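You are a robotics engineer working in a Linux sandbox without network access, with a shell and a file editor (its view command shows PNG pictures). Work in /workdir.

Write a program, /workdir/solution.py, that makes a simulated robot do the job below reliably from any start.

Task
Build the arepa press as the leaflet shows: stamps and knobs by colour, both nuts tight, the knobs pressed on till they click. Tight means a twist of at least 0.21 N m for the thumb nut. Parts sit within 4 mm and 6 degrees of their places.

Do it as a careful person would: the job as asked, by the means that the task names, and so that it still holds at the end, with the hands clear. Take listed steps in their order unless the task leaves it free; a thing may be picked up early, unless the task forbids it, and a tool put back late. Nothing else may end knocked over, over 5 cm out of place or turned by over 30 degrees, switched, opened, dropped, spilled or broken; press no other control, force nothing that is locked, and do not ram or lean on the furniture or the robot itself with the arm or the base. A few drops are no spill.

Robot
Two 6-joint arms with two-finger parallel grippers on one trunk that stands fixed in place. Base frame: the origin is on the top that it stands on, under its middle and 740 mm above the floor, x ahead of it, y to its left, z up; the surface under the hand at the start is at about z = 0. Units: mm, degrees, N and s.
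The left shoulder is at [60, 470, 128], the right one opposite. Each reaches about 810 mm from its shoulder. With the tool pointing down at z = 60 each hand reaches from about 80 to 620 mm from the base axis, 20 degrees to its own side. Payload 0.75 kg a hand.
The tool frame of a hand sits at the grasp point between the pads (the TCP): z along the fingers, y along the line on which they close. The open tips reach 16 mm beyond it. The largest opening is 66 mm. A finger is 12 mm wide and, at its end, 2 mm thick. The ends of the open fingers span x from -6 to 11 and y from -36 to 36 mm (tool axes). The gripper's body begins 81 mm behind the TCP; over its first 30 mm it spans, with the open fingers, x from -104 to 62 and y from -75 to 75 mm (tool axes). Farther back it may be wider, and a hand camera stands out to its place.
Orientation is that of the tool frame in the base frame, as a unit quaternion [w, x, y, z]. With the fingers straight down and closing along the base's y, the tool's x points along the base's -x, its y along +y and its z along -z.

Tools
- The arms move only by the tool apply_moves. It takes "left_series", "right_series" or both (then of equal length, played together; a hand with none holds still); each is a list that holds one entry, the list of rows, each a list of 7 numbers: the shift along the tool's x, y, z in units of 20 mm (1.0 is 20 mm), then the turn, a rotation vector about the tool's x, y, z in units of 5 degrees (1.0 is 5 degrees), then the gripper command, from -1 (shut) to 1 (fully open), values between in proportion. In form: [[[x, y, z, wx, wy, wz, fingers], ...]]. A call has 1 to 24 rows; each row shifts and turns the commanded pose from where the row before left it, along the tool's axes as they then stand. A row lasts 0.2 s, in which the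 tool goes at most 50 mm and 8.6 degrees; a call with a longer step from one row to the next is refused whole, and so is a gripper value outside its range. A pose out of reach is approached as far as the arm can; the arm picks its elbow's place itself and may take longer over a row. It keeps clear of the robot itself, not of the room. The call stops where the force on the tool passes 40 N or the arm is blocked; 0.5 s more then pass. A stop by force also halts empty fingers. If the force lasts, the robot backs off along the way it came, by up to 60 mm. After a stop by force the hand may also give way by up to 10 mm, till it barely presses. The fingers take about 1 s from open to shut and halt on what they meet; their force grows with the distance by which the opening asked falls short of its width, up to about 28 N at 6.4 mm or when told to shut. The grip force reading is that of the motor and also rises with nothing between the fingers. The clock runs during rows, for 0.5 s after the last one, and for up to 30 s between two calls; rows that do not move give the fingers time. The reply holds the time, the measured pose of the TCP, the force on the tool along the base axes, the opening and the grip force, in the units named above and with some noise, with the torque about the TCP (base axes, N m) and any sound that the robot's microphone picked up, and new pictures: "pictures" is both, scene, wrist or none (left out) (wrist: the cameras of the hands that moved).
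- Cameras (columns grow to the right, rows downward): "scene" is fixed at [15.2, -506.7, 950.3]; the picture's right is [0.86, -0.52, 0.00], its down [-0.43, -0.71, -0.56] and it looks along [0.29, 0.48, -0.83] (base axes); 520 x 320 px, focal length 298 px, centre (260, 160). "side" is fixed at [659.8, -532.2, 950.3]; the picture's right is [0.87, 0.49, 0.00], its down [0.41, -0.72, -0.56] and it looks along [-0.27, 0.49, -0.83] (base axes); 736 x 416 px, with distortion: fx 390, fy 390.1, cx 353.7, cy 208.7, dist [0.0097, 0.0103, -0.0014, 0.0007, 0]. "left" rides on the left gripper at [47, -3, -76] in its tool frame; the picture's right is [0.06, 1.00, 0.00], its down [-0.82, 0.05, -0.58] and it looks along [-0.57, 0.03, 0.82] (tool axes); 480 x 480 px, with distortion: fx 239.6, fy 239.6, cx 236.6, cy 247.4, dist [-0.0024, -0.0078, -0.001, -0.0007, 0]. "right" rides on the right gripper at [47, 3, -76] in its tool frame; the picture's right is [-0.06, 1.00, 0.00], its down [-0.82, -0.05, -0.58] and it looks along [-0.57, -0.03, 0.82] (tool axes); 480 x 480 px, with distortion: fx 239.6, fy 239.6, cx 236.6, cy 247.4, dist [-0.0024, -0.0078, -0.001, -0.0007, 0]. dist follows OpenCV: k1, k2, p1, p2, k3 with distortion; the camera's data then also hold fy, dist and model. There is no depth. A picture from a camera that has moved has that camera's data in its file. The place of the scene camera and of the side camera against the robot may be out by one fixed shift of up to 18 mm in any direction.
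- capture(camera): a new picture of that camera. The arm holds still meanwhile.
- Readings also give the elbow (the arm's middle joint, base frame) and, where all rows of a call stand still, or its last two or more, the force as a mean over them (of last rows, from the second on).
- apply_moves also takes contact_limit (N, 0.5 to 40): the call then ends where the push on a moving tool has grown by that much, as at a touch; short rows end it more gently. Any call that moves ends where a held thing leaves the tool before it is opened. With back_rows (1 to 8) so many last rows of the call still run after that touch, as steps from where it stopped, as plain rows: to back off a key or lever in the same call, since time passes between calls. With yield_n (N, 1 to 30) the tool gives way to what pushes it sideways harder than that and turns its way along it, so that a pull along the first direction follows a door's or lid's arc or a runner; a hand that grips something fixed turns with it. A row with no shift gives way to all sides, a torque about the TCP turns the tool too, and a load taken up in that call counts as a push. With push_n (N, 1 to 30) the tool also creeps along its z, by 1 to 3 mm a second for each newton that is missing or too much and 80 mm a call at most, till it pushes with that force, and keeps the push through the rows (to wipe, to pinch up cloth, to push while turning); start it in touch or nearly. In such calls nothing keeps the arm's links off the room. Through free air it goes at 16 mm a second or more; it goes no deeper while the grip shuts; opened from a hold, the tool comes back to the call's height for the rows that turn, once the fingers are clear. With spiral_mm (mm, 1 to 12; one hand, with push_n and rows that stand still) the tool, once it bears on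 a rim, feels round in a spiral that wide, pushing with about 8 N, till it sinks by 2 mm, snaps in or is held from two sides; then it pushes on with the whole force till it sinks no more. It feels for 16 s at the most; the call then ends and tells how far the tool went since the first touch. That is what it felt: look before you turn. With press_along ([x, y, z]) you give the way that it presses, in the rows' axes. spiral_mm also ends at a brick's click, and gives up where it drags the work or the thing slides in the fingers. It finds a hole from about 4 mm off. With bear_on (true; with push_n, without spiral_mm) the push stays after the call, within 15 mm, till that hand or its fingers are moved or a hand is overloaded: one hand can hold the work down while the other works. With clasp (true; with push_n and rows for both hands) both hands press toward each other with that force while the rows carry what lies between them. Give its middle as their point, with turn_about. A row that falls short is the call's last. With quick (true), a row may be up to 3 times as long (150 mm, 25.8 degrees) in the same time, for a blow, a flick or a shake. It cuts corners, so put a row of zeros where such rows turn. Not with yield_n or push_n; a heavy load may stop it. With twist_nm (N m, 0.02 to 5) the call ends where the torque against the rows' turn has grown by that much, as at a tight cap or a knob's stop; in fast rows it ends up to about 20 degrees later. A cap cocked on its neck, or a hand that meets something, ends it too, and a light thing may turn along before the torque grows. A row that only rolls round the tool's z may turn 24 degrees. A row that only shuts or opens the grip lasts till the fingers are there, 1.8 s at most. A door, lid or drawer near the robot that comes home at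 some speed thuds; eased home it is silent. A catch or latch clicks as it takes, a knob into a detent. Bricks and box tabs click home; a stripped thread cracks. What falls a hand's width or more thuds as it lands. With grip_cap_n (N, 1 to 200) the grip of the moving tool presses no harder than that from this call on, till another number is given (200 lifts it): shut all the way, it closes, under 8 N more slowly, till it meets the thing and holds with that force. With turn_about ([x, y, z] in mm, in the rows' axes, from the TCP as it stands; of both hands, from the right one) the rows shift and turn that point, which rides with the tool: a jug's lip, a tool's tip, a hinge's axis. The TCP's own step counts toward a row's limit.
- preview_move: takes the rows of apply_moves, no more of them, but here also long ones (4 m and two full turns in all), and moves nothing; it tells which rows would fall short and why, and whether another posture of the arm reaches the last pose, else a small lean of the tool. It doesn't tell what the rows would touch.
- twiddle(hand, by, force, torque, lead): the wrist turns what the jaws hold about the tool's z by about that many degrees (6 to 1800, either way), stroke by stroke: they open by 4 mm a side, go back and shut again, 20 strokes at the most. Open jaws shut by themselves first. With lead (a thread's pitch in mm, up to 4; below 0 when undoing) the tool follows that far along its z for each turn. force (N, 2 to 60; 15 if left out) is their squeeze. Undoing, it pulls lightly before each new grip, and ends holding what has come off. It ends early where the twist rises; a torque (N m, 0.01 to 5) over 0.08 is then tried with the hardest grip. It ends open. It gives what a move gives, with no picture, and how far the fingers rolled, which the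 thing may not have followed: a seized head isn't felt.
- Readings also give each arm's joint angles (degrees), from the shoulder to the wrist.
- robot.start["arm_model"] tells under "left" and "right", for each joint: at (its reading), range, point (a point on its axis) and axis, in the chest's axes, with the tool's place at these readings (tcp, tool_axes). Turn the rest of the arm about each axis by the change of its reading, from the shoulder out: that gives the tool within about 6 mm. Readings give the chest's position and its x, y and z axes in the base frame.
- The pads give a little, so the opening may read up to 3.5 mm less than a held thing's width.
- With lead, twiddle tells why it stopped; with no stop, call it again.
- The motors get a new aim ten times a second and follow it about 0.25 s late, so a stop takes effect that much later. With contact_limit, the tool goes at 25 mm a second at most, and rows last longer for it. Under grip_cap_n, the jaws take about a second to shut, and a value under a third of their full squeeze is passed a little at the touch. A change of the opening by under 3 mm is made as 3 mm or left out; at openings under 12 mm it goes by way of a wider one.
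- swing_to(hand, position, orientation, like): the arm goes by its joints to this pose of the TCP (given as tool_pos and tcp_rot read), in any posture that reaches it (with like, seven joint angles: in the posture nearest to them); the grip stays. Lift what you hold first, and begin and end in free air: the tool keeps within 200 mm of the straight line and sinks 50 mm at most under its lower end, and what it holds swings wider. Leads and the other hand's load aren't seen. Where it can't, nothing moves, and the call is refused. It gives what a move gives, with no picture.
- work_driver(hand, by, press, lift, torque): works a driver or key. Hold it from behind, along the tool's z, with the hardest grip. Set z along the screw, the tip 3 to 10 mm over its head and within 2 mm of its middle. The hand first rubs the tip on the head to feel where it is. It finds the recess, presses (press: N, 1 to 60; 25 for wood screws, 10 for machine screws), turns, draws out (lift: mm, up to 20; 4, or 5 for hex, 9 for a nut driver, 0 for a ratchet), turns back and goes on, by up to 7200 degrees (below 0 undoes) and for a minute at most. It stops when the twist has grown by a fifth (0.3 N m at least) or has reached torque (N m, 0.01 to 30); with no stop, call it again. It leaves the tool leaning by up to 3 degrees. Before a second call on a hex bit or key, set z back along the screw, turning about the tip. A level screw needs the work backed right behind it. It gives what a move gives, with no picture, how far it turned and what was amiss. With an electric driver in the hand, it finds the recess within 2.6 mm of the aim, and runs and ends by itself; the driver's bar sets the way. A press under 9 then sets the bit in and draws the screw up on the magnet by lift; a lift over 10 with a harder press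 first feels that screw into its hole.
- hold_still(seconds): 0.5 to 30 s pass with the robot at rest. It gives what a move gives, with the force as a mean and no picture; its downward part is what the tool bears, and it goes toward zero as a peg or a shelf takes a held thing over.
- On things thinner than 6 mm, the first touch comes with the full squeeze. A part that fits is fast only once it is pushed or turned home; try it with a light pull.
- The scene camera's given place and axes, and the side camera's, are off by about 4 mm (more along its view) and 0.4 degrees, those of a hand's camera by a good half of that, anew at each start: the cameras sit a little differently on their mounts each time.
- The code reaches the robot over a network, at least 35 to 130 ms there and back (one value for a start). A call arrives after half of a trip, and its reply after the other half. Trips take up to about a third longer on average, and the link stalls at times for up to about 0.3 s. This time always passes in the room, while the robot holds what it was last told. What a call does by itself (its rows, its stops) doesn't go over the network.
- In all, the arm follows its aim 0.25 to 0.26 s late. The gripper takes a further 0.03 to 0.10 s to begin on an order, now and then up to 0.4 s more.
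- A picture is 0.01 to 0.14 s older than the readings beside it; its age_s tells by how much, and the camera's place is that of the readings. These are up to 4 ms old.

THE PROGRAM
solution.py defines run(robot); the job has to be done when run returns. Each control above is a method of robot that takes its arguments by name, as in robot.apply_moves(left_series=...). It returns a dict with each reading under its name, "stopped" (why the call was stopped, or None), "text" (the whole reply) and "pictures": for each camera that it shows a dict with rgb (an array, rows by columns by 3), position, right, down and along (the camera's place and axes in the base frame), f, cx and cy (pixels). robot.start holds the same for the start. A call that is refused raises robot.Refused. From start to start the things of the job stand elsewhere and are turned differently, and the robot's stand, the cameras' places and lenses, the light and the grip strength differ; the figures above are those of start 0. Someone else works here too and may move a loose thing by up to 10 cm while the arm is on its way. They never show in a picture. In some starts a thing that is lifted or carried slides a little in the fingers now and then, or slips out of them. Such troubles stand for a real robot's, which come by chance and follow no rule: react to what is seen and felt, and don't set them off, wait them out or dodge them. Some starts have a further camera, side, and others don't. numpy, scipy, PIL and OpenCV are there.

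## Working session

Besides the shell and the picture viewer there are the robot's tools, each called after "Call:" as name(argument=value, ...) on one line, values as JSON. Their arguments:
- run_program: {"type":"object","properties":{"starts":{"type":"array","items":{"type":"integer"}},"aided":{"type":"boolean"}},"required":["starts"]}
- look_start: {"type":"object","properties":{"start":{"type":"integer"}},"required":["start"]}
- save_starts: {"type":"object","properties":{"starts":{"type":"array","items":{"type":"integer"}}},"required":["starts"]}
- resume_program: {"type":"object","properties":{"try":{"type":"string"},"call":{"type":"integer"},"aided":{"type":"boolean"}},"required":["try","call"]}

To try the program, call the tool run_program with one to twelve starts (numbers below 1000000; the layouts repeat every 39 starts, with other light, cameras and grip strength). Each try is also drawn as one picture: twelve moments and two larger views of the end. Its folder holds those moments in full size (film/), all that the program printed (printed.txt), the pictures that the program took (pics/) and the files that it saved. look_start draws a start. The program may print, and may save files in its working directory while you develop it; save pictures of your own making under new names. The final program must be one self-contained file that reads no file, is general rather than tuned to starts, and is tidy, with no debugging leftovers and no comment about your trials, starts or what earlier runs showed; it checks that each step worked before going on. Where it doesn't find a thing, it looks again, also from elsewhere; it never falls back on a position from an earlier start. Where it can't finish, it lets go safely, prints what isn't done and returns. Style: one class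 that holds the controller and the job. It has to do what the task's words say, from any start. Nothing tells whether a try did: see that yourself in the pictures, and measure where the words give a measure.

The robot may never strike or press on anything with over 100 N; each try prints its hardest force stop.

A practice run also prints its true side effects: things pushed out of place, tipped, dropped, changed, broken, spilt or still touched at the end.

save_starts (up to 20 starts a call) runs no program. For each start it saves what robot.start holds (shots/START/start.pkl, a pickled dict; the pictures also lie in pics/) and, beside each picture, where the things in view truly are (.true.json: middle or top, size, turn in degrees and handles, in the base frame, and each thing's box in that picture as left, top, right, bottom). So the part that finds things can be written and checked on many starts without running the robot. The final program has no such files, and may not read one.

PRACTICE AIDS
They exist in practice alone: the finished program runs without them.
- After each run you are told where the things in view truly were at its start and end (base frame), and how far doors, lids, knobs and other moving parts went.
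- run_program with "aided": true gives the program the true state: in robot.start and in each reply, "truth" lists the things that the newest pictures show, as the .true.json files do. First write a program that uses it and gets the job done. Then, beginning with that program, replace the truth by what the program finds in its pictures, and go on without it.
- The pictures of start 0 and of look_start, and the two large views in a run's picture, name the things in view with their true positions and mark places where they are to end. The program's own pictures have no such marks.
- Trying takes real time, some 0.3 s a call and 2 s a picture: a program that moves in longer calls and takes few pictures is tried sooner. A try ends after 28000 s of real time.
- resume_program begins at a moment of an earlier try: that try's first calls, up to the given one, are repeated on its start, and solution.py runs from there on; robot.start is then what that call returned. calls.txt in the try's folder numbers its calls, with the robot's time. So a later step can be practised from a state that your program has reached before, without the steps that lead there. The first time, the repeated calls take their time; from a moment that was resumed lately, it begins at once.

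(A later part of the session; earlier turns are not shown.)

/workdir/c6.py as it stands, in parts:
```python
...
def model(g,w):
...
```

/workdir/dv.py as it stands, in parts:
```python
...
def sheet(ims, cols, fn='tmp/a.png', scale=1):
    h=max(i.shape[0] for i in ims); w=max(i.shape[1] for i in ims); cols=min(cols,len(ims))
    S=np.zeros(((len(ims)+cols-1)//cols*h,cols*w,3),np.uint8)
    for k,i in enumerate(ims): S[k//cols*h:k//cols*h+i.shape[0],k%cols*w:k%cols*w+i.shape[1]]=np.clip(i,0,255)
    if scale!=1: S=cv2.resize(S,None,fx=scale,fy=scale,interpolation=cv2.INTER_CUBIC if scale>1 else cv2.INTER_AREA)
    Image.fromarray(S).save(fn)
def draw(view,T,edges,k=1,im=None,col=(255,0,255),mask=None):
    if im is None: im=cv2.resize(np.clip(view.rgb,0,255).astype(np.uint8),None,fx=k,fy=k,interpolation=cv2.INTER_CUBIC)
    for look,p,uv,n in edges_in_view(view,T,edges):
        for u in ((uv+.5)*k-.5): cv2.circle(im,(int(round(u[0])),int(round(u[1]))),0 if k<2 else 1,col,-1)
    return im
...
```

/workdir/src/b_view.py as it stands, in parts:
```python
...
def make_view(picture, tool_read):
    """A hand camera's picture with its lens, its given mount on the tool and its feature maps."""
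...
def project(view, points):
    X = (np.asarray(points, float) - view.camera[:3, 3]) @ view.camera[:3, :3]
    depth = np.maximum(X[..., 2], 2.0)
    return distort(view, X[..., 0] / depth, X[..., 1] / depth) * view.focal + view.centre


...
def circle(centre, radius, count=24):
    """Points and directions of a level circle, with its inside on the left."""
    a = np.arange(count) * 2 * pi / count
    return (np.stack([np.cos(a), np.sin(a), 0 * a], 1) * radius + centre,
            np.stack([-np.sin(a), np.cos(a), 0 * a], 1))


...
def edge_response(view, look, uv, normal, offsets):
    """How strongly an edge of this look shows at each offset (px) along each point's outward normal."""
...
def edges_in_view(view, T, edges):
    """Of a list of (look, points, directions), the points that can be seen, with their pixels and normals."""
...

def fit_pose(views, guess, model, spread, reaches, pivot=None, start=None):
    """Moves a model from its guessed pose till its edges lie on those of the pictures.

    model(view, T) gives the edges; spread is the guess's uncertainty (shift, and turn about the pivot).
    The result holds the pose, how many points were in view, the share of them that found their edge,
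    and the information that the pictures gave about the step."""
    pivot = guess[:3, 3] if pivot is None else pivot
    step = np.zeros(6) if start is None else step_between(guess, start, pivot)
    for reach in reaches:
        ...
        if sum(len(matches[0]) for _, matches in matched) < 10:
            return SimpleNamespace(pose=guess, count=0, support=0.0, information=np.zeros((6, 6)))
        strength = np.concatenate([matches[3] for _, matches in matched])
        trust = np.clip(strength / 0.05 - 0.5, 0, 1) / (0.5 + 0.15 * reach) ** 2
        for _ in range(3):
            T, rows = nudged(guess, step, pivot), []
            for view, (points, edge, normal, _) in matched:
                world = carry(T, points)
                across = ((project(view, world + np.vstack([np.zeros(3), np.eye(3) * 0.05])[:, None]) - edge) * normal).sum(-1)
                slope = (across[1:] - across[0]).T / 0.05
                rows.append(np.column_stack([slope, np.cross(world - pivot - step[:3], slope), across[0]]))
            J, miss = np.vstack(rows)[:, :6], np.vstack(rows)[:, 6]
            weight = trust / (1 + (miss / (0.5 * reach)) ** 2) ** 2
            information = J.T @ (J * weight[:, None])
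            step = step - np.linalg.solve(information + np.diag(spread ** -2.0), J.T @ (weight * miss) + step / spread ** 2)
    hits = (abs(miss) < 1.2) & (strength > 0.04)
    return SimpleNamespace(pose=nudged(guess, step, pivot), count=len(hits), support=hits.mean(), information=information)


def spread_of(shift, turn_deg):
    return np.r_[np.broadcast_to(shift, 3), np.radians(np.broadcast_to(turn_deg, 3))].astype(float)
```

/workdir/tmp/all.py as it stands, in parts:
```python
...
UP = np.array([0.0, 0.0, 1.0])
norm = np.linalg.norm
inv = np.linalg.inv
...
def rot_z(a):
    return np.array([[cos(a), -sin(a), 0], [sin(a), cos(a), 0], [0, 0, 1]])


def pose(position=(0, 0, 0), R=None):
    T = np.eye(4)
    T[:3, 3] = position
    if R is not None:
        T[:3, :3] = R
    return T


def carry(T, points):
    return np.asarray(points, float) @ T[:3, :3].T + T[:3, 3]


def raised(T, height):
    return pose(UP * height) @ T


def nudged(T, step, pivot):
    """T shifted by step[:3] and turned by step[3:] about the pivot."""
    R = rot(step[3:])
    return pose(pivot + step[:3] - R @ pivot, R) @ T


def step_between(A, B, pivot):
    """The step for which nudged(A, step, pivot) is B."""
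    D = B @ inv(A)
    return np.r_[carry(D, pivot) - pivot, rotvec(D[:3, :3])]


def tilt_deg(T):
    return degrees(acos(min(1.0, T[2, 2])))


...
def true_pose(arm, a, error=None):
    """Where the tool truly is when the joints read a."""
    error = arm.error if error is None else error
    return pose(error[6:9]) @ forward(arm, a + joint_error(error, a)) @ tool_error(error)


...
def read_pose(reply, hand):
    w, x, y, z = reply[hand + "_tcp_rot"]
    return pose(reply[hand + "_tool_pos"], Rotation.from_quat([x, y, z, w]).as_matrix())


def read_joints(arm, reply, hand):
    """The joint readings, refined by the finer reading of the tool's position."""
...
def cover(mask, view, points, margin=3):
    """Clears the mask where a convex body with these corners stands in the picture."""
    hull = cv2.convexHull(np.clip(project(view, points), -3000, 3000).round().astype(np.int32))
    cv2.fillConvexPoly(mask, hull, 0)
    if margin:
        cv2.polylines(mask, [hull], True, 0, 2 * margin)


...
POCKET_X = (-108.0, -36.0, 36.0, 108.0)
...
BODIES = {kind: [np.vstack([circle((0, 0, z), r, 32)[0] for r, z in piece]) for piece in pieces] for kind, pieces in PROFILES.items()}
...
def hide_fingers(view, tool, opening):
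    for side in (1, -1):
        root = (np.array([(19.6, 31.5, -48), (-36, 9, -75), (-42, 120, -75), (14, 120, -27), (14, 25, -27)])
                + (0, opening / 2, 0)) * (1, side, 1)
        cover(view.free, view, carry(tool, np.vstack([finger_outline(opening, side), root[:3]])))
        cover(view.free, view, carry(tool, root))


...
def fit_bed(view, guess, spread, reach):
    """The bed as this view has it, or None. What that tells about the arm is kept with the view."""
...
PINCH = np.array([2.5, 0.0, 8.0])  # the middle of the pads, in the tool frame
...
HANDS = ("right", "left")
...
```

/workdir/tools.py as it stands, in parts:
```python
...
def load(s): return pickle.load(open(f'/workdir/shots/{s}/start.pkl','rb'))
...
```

View /workdir/tmp/a.png

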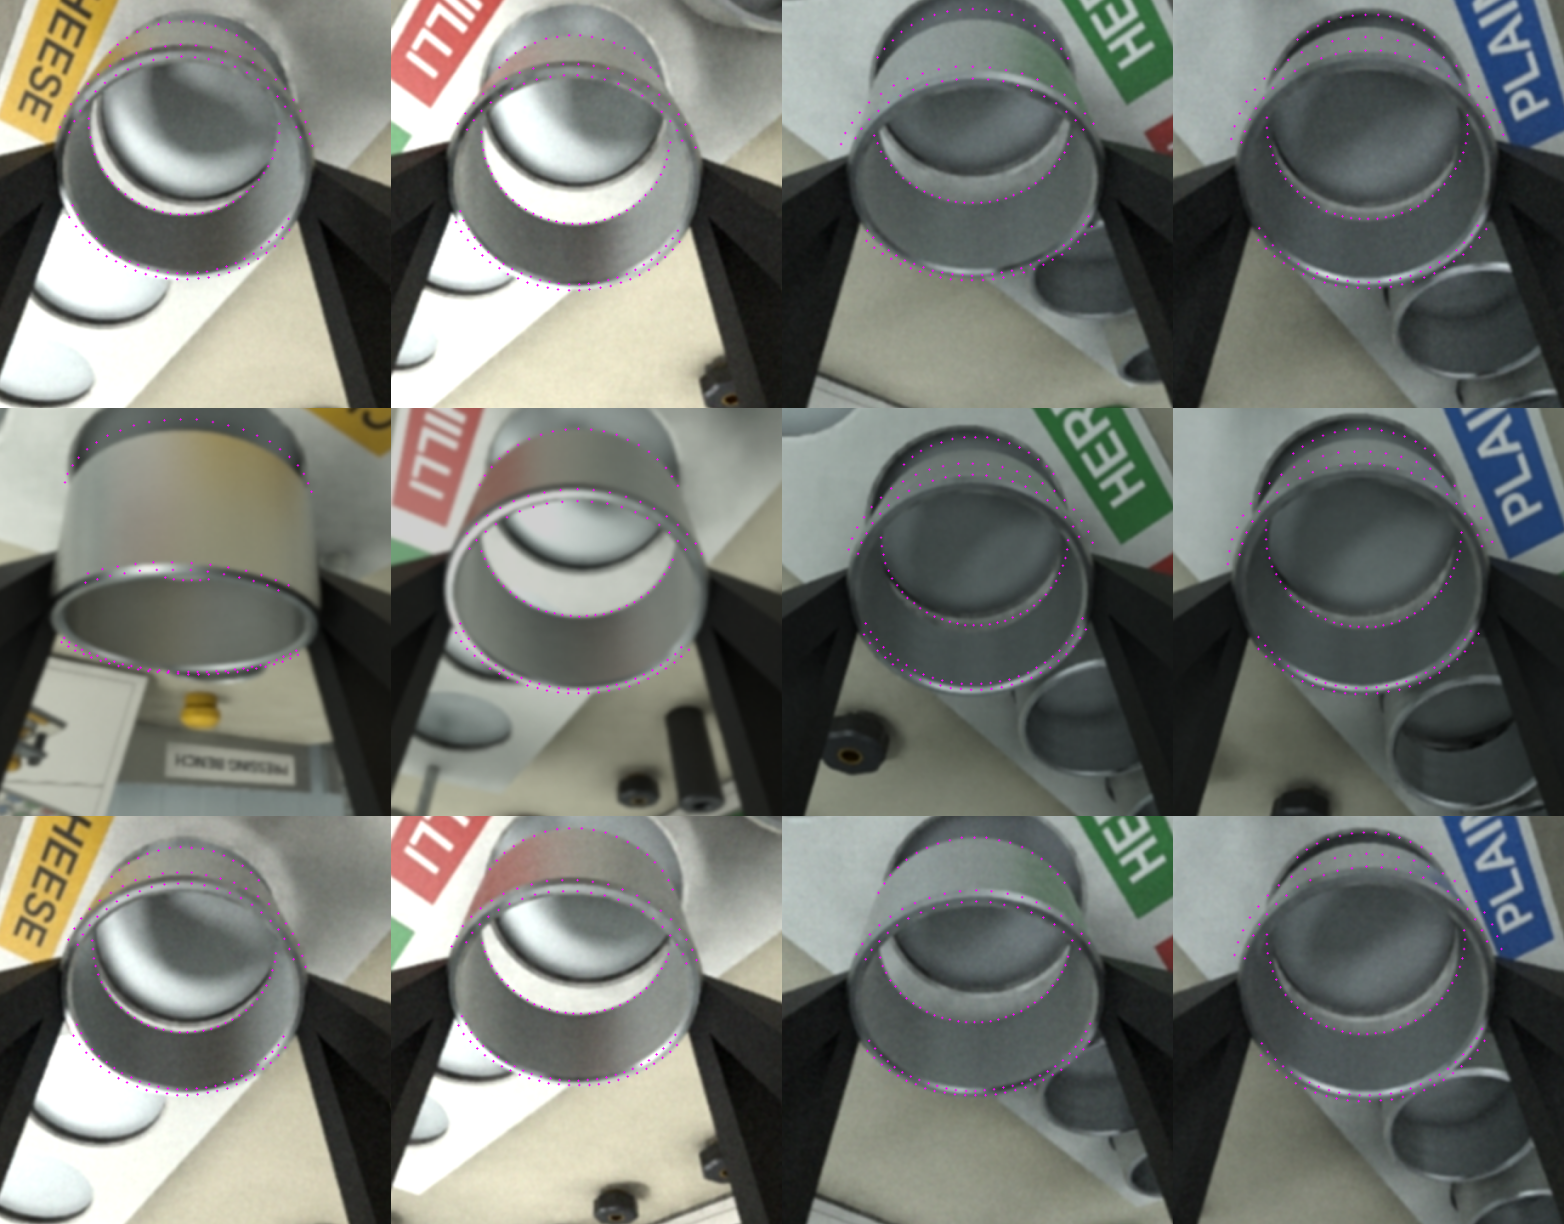

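```bash
cd /workdir && python - <<'E'
s=open('src/b_view.py').read()
s=s.replace('''def fit_pose(views''','''def edge_slopes(view, world, normal, pivot):
    """How far (px) each point moves along its normal for a unit of each component of a step."""
    across = (project(view, world + np.vstack([np.zeros(3), np.eye(3) * 0.05])[:, None]) * normal).sum(-1)
    slope = (across[1:] - across[0]).T / 0.05
    return np.column_stack([slope, np.cross(world - pivot, slope)])


def scan_pose(view, guess, model, axes, pivot):
    """Tries all combinations of the given steps (one list for each free way); returns the pose with the most edges."""
    shares = np.array(list(itertools.product(*[np.linspace(-1, 1, count) for _, count in axes])))
    offsets = np.arange(-40, 40.1, 0.5)
    for scale in (1.0, 0.3):
        steps, score, count = shares * scale @ np.array([step for step, _ in axes]), 0.0, 0
        for look, points, uv, normal in edges_in_view(view, guess, model(view, guess)):
            response = np.maximum(edge_response(view, look, uv, normal, offsets), 1e-4).astype(np.float32)
            response = np.tanh(response / 0.06) * (response / cv2.dilate(response, np.ones((1, 7)))) ** 2
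            moved = steps @ edge_slopes(view, carry(guess, points), normal, pivot).T
            index = np.clip((moved + 40.25) * 2, 0, len(offsets) - 1).astype(int)
            score, count = score + response[np.arange(len(uv)), index].sum(1), count + len(uv)
        guess = nudged(guess, steps[np.argmax(score - 0.06 * count * scale * norm(shares, axis=1))], pivot)
    return guess


def fit_pose(views''')
s=s.replace('''                across = ((project(view, world + np.vstack([np.zeros(3), np.eye(3) * 0.05])[:, None]) - edge) * normal).sum(-1)
                slope = (across[1:] - across[0]).T / 0.05
                rows.append(np.column_stack([slope, np.cross(world - pivot - step[:3], slope), across[0]]))
''','''                rows.append(np.column_stack([edge_slopes(view, world, normal, pivot + step[:3]),
                                             ((project(view, world) - edge) * normal).sum(1)]))
''')
open('src/b_view.py','w').write(s)
E
cat > s5.py <<'E'
from dv import *
import json
def ring_edges(ri=25.7,ro=27.9,ti=(25.7,27.5),to=(27.8,27.3)):
    def f(view,T):
        eye=carry(inv(T),view.camera[:3,3]); out=[]
        p,d=circle((0,0,0),ro,64); k=((eye-p)[:,:2]*p[:,:2]).sum(1)>28*4; out.append(('any',p[k],d[k]))
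        p,d=circle((0,0,0),ri,64); k=norm((p+(eye-p)*28/eye[2])[:,:2],axis=1)<ri-2; out.append(('any',p[k],d[k]))
        out+=[('any',*circle((0,0,t[1]),t[0],40)) for t in (ti,to)]
        return [e for e in out if len(e[1])]
    return f
ims=[];prof=[];H=[]
for run in ('008_start0','008_start3','011_start0'):
    st,L=pickle.load(open(f'runs/{run}/log.pkl','rb')); D=pickle.load(open(f'runs/{run}/state04.pkl','rb'))
    calls=[(n,o,[h for h in HANDS if h+'_series' in a][0]) for n,(k,a,o) in enumerate(L,1) if a.get('pictures')=='wrist']
    F=[f for f in sorted(glob.glob(f'runs/{run}/pics/*.png')) if not f.split('/')[-1].startswith('000')]
    last=66
    for f,(n,o,h) in zip(F,calls):
        op=o[h+'_opening']; first=last>60; last=op
        if op<60 and first:
            pic=json.load(open(f[:-4]+'.json')); pic['rgb']=np.array(Image.open(f))[...,:3]
            v=make_view(pic,read_pose(o,h)); v.camera=D['camera_shift'][h]@v.mount; hide_fingers(v,np.eye(4),op)
            tool=true_pose(D['arms'][h],read_joints(D['arms'][h],o,h))
            R=inv(tool)[:3,:3]; g=pose(PINCH-R@UP*20,R); M=ring_edges()
            t0=time.time()
            a=scan_pose(v,g,M,[(spread_of((6,0,0),0),19),(spread_of((0,0,8),0),17),(spread_of(0,(0,10,0)),15),(spread_of((0,1,0),0),3)],PINCH)
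            b=fit_pose([v],g,M,spread_of((3,.7,3),(.7,2,.3)),(2,1.5),PINCH,a)
            tb=[t for t in o['truth'] if 'bed' in t['name']][0]; B=pose(tb['centre'],rot_z(radians(tb['yaw'])))@pose((0,2,-52))
            c=carry(inv(D['bed'])@tool@b.pose,(0,0,14)); tr=min([carry(inv(B),t['centre']) for t in o['truth']],key=lambda p:norm(p-c))
            print(run,n,step_between(g,b.pose,PINCH)*[1,1,1,57,57,57],b.count,round(b.support,2),'vs truth',c-tr,round(time.time()-t0,2))
            ims.append(draw(v,b.pose,M(v,b.pose),2)[220:700,250:710]); H.append((v,b.pose))
sheet(ims[:12],4,scale=.85)
pickle.dump(H,open('tmp/H.pkl','wb'))
E
python s5.py
```

```text
008_start0 71 [ 2.22  0.14  2.98 -0.01  0.34  0.  ] 115 0.87 vs truth [-1.2  -0.06  0.28] 0.05
008_start0 90 [-0.99  0.01  2.21  0.35  0.61 -0.  ] 112 0.78 vs truth [-0.19 -0.62  1.13] 0.05
008_start0 116 [ 0.28 -0.16  3.37  0.81 -2.37 -0.02] 111 0.82 vs truth [-0.68  0.53 -0.59] 0.04
008_start0 140 [ 1.51  0.03  2.04  0.33 -1.95  0.  ] 112 0.78 vs truth [-1.03  0.13 -0.33] 0.06
008_start3 89 [-1.43  0.2  -1.87  0.25  1.01 -0.03] 78 0.78 vs truth [-1.11  2.17 -1.3 ] 0.03
008_start3 111 [ 0.38  0.38 -0.19 -0.31 -1.27  0.01] 109 0.85 vs truth [0.04 0.24 1.  ] 0.04
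008_start3 135 [-2.07  0.03  5.54  0.6   1.53 -0.  ] 114 0.79 vs truth [-1.57  1.07 -1.12] 0.04
008_start3 156 [ 0.95  0.17  3.37  0.24  2.3  -0.  ] 114 0.75 vs truth [-1.48  1.11 -0.78] 0.04
011_start0 72 [-0.39  0.25  5.42  0.1   1.34 -0.  ] 114 0.86 vs truth [-1.2   0.02  0.34] 0.05
011_start0 132 [ 1.06  0.22  3.53  0.29  0.96 -0.01] 112 0.79 vs truth [-0.86 -0.69  0.61] 0.04
011_start0 175 [-0.17 -0.15  2.79  0.56 -1.65 -0.01] 112 0.79 vs truth [-1.1   0.76 -0.82] 0.04
011_start0 224 [ 1.03  0.05  3.51 -0.2  -0.74 -0.  ] 113 0.8 vs truth [-0.58 -0.33 -0.83] 0.05
```

View /workdir/tmp/a.png

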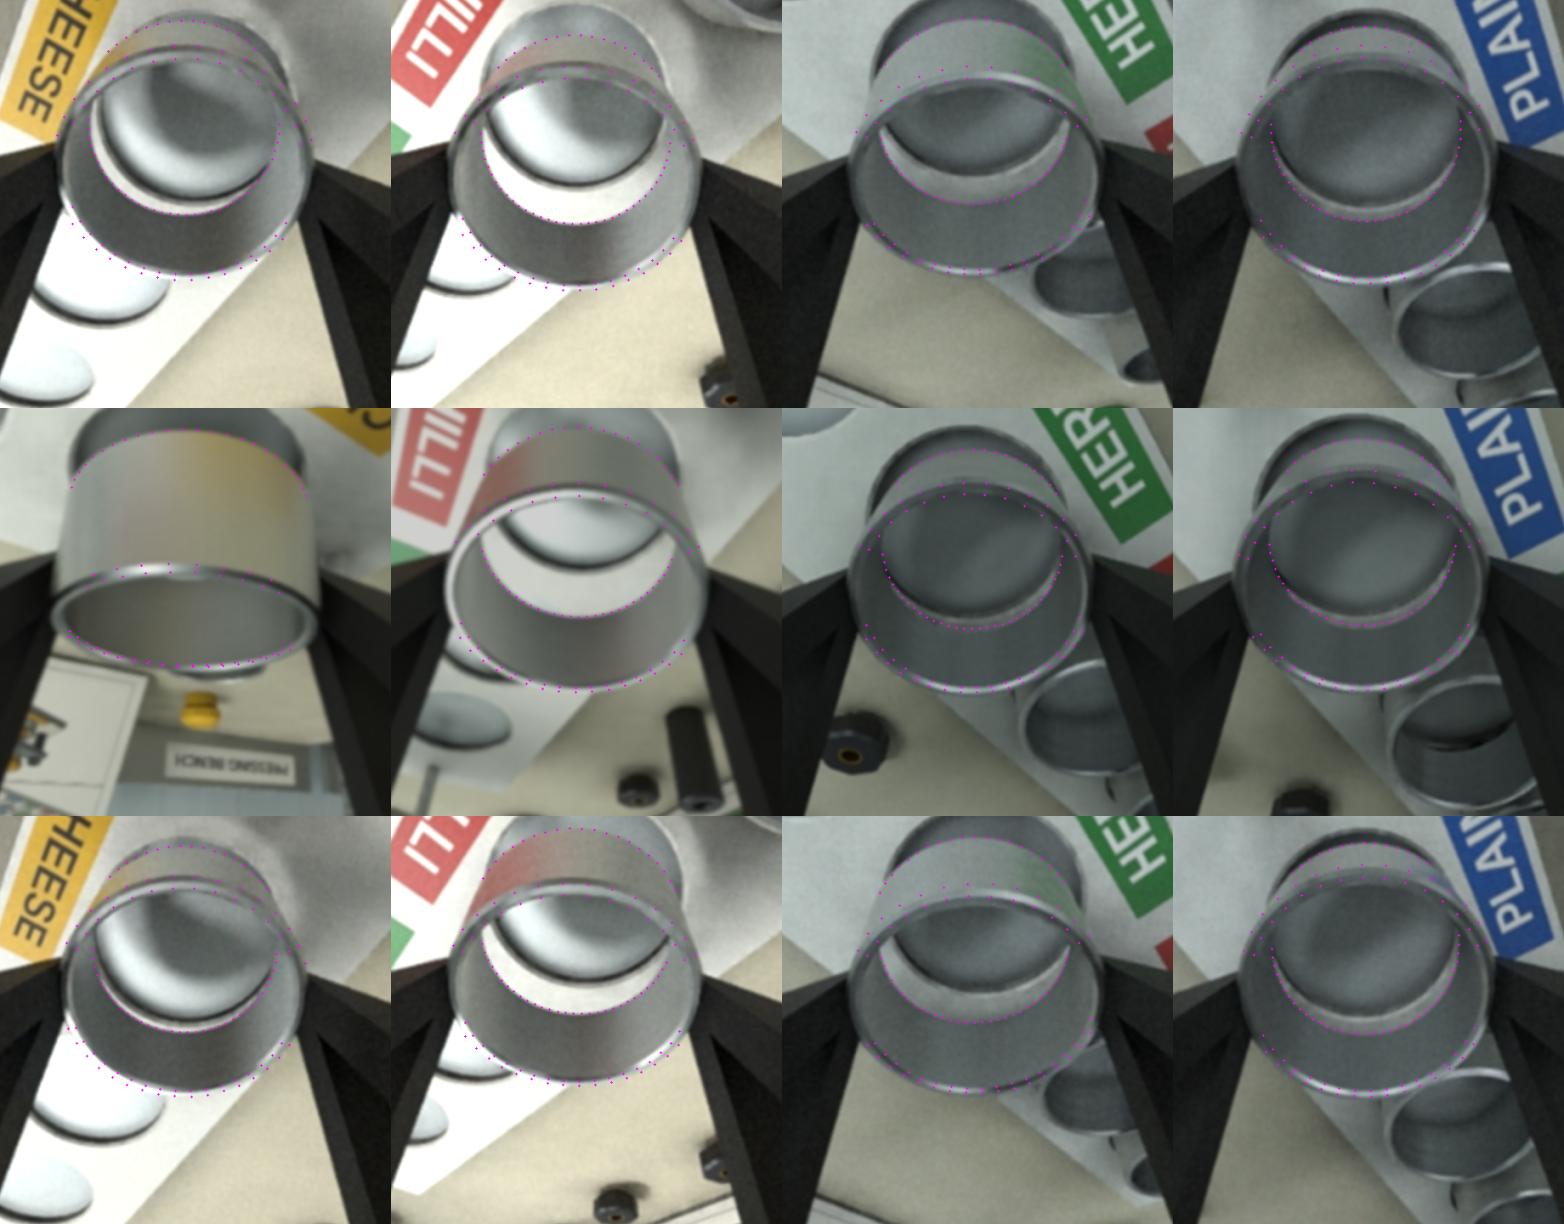

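```bash
cd /workdir && cat > s6.py <<'E'
from dv import *
import json
def ring_edges(floor):
    def f(view,T):
        eye=carry(inv(T),view.camera[:3,3]); out=[]
        p,d=circle((0,0,floor),28,64); k=((eye-p)[:,:2]*p[:,:2]).sum(1)>28*4
        if not floor: out.append(('any',p[k],d[k]))
        p,d=circle((0,0,0),25.7,64); k=norm((p+(eye-p)*28/eye[2])[:,:2],axis=1)<23.7; out.append(('any',p[k],d[k]))
        out+=[('any',*circle((0,0,27.5),25.7,48)),('any',*circle((0,0,27.3),27.8,48))]
        return [e for e in out if len(e[1])]
    return f
ims=[]
for run in ('008_start0','008_start3','011_start0'):
    st,L=pickle.load(open(f'runs/{run}/log.pkl','rb')); D=pickle.load(open(f'runs/{run}/state04.pkl','rb'))
    calls=[(n,o,[h for h in HANDS if h+'_series' in a][0]) for n,(k,a,o) in enumerate(L,1) if a.get('pictures')=='wrist']
    F=[f for f in sorted(glob.glob(f'runs/{run}/pics/*.png')) if not f.split('/')[-1].startswith('000')]
    last=66; i=0
    for f,(n,o,h) in zip(F,calls):
        op=o[h+'_opening']; first=last<60; last=op
        if op>60 and first:
            pic=json.load(open(f[:-4]+'.json')); pic['rgb']=np.array(Image.open(f))[...,:3]
            v=make_view(pic,read_pose(o,h)); v.hand=h; v.joints=read_joints(D['arms'][h],o,h); v.mount=D['camera_shift'][h]@v.mount
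            v.tool=true_pose(D['arms'][h],v.joints); v.camera=v.tool@v.mount; hide_fingers(v,v.tool,op)
            c=SimpleNamespace(**{**vars(v),'free':v.free.copy()})
            for x in POCKET_X[:i+1]: cover(c.free,v,carry(D['bed']@pose((x,0,15)),BODIES['ring'][0]),5)
            bed=fit_bed(c,D['bed'],spread_of(2.5,.4),7); g=bed@pose((POCKET_X[i],0,15)); piv=carry(g,(0,0,0)); M=ring_edges(6)
            a=scan_pose(v,raised(g,2),M,[(spread_of((3,0,0),0),7),(spread_of((0,3,0),0),7),(spread_of((0,0,4),0),7),(spread_of(0,(8,0,0)),7),(spread_of(0,(0,8,0)),7)],piv)
            b=fit_pose([v],g,M,spread_of(3,(4,4,.1)),(2,1.5),piv,a)
            s=fit_pose([v],g,M,spread_of((.5,.5,.2),.1),(3,2,1.5),piv)
            tb=[t for t in o['truth'] if 'bed' in t['name']][0]; B=pose(tb['centre'],rot_z(radians(tb['yaw'])))@pose((POCKET_X[i],2,-52+15))
            tr=min(o['truth'],key=lambda t:norm(carry(inv(B),t['centre'])-(0,0,14)))
            print(run,n,(inv(g)@b.pose)[:3,3],round(tilt_deg(inv(g)@b.pose),1),round(b.support,2),'seated hyp',(inv(g)@s.pose)[:3,3],round(s.support,2),'truth tilt',tr['tilt'])
            ims.append(draw(v,s.pose,M(v,s.pose),3)[330:750,510:930]); i+=1
sheet(ims[:12],4,scale=.85)
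E
python s6.py
```

```text
008_start0 78 [2.35 1.9  2.8 ] 4.5 0.88 seated hyp [-0.29  0.27  0.07] 0.57 truth tilt 7
008_start0 101 [-0.31  0.07 -0.61] 1.1 0.82 seated hyp [-0.48  0.06 -0.02] 0.77 truth tilt 0
008_start0 127 [ 1.13 -0.35 -0.72] 1.5 0.72 seated hyp [ 0.51  0.12 -0.13] 0.71 truth tilt 0
008_start0 151 [-0.24  1.22  1.58] 3.1 0.63 seated hyp [-0.36  0.48 -0.03] 0.57 truth tilt 7
008_start3 100 [ 0.41 -1.59 -0.91] 1.8 0.74 seated hyp [-0.34 -0.38 -0.05] 0.46 truth tilt 0
008_start3 122 [-1.66  1.36 -0.09] 5.0 0.7 seated hyp [0.33 0.26 0.1 ] 0.5 truth tilt 0
008_start3 143 [-2.6   2.24  2.81] 4.1 0.77 seated hyp [-0.03  0.26  0.02] 0.44 truth tilt 8
008_start3 165 [ 2.38 -0.88 -0.92] 4.9 0.76 seated hyp [0.52 0.11 0.08] 0.61 truth tilt 0
011_start0 106 [ 0.32  0.64 -1.23] 0.8 0.85 seated hyp [-0.43  0.26  0.12] 0.8 truth tilt 0
011_start0 161 [ 0.44  0.53 -0.82] 0.3 0.78 seated hyp [ 0.27  0.27 -0.19] 0.76 truth tilt 0
011_start0 213 [ 1.3   0.41 -0.58] 5.4 0.73 seated hyp [-0.5   0.    0.04] 0.49 truth tilt 0
011_start0 251 [ 0.72  0.77 -1.4 ] 2.1 0.8 seated hyp [-0.08  0.38  0.04] 0.64 truth tilt 0
```

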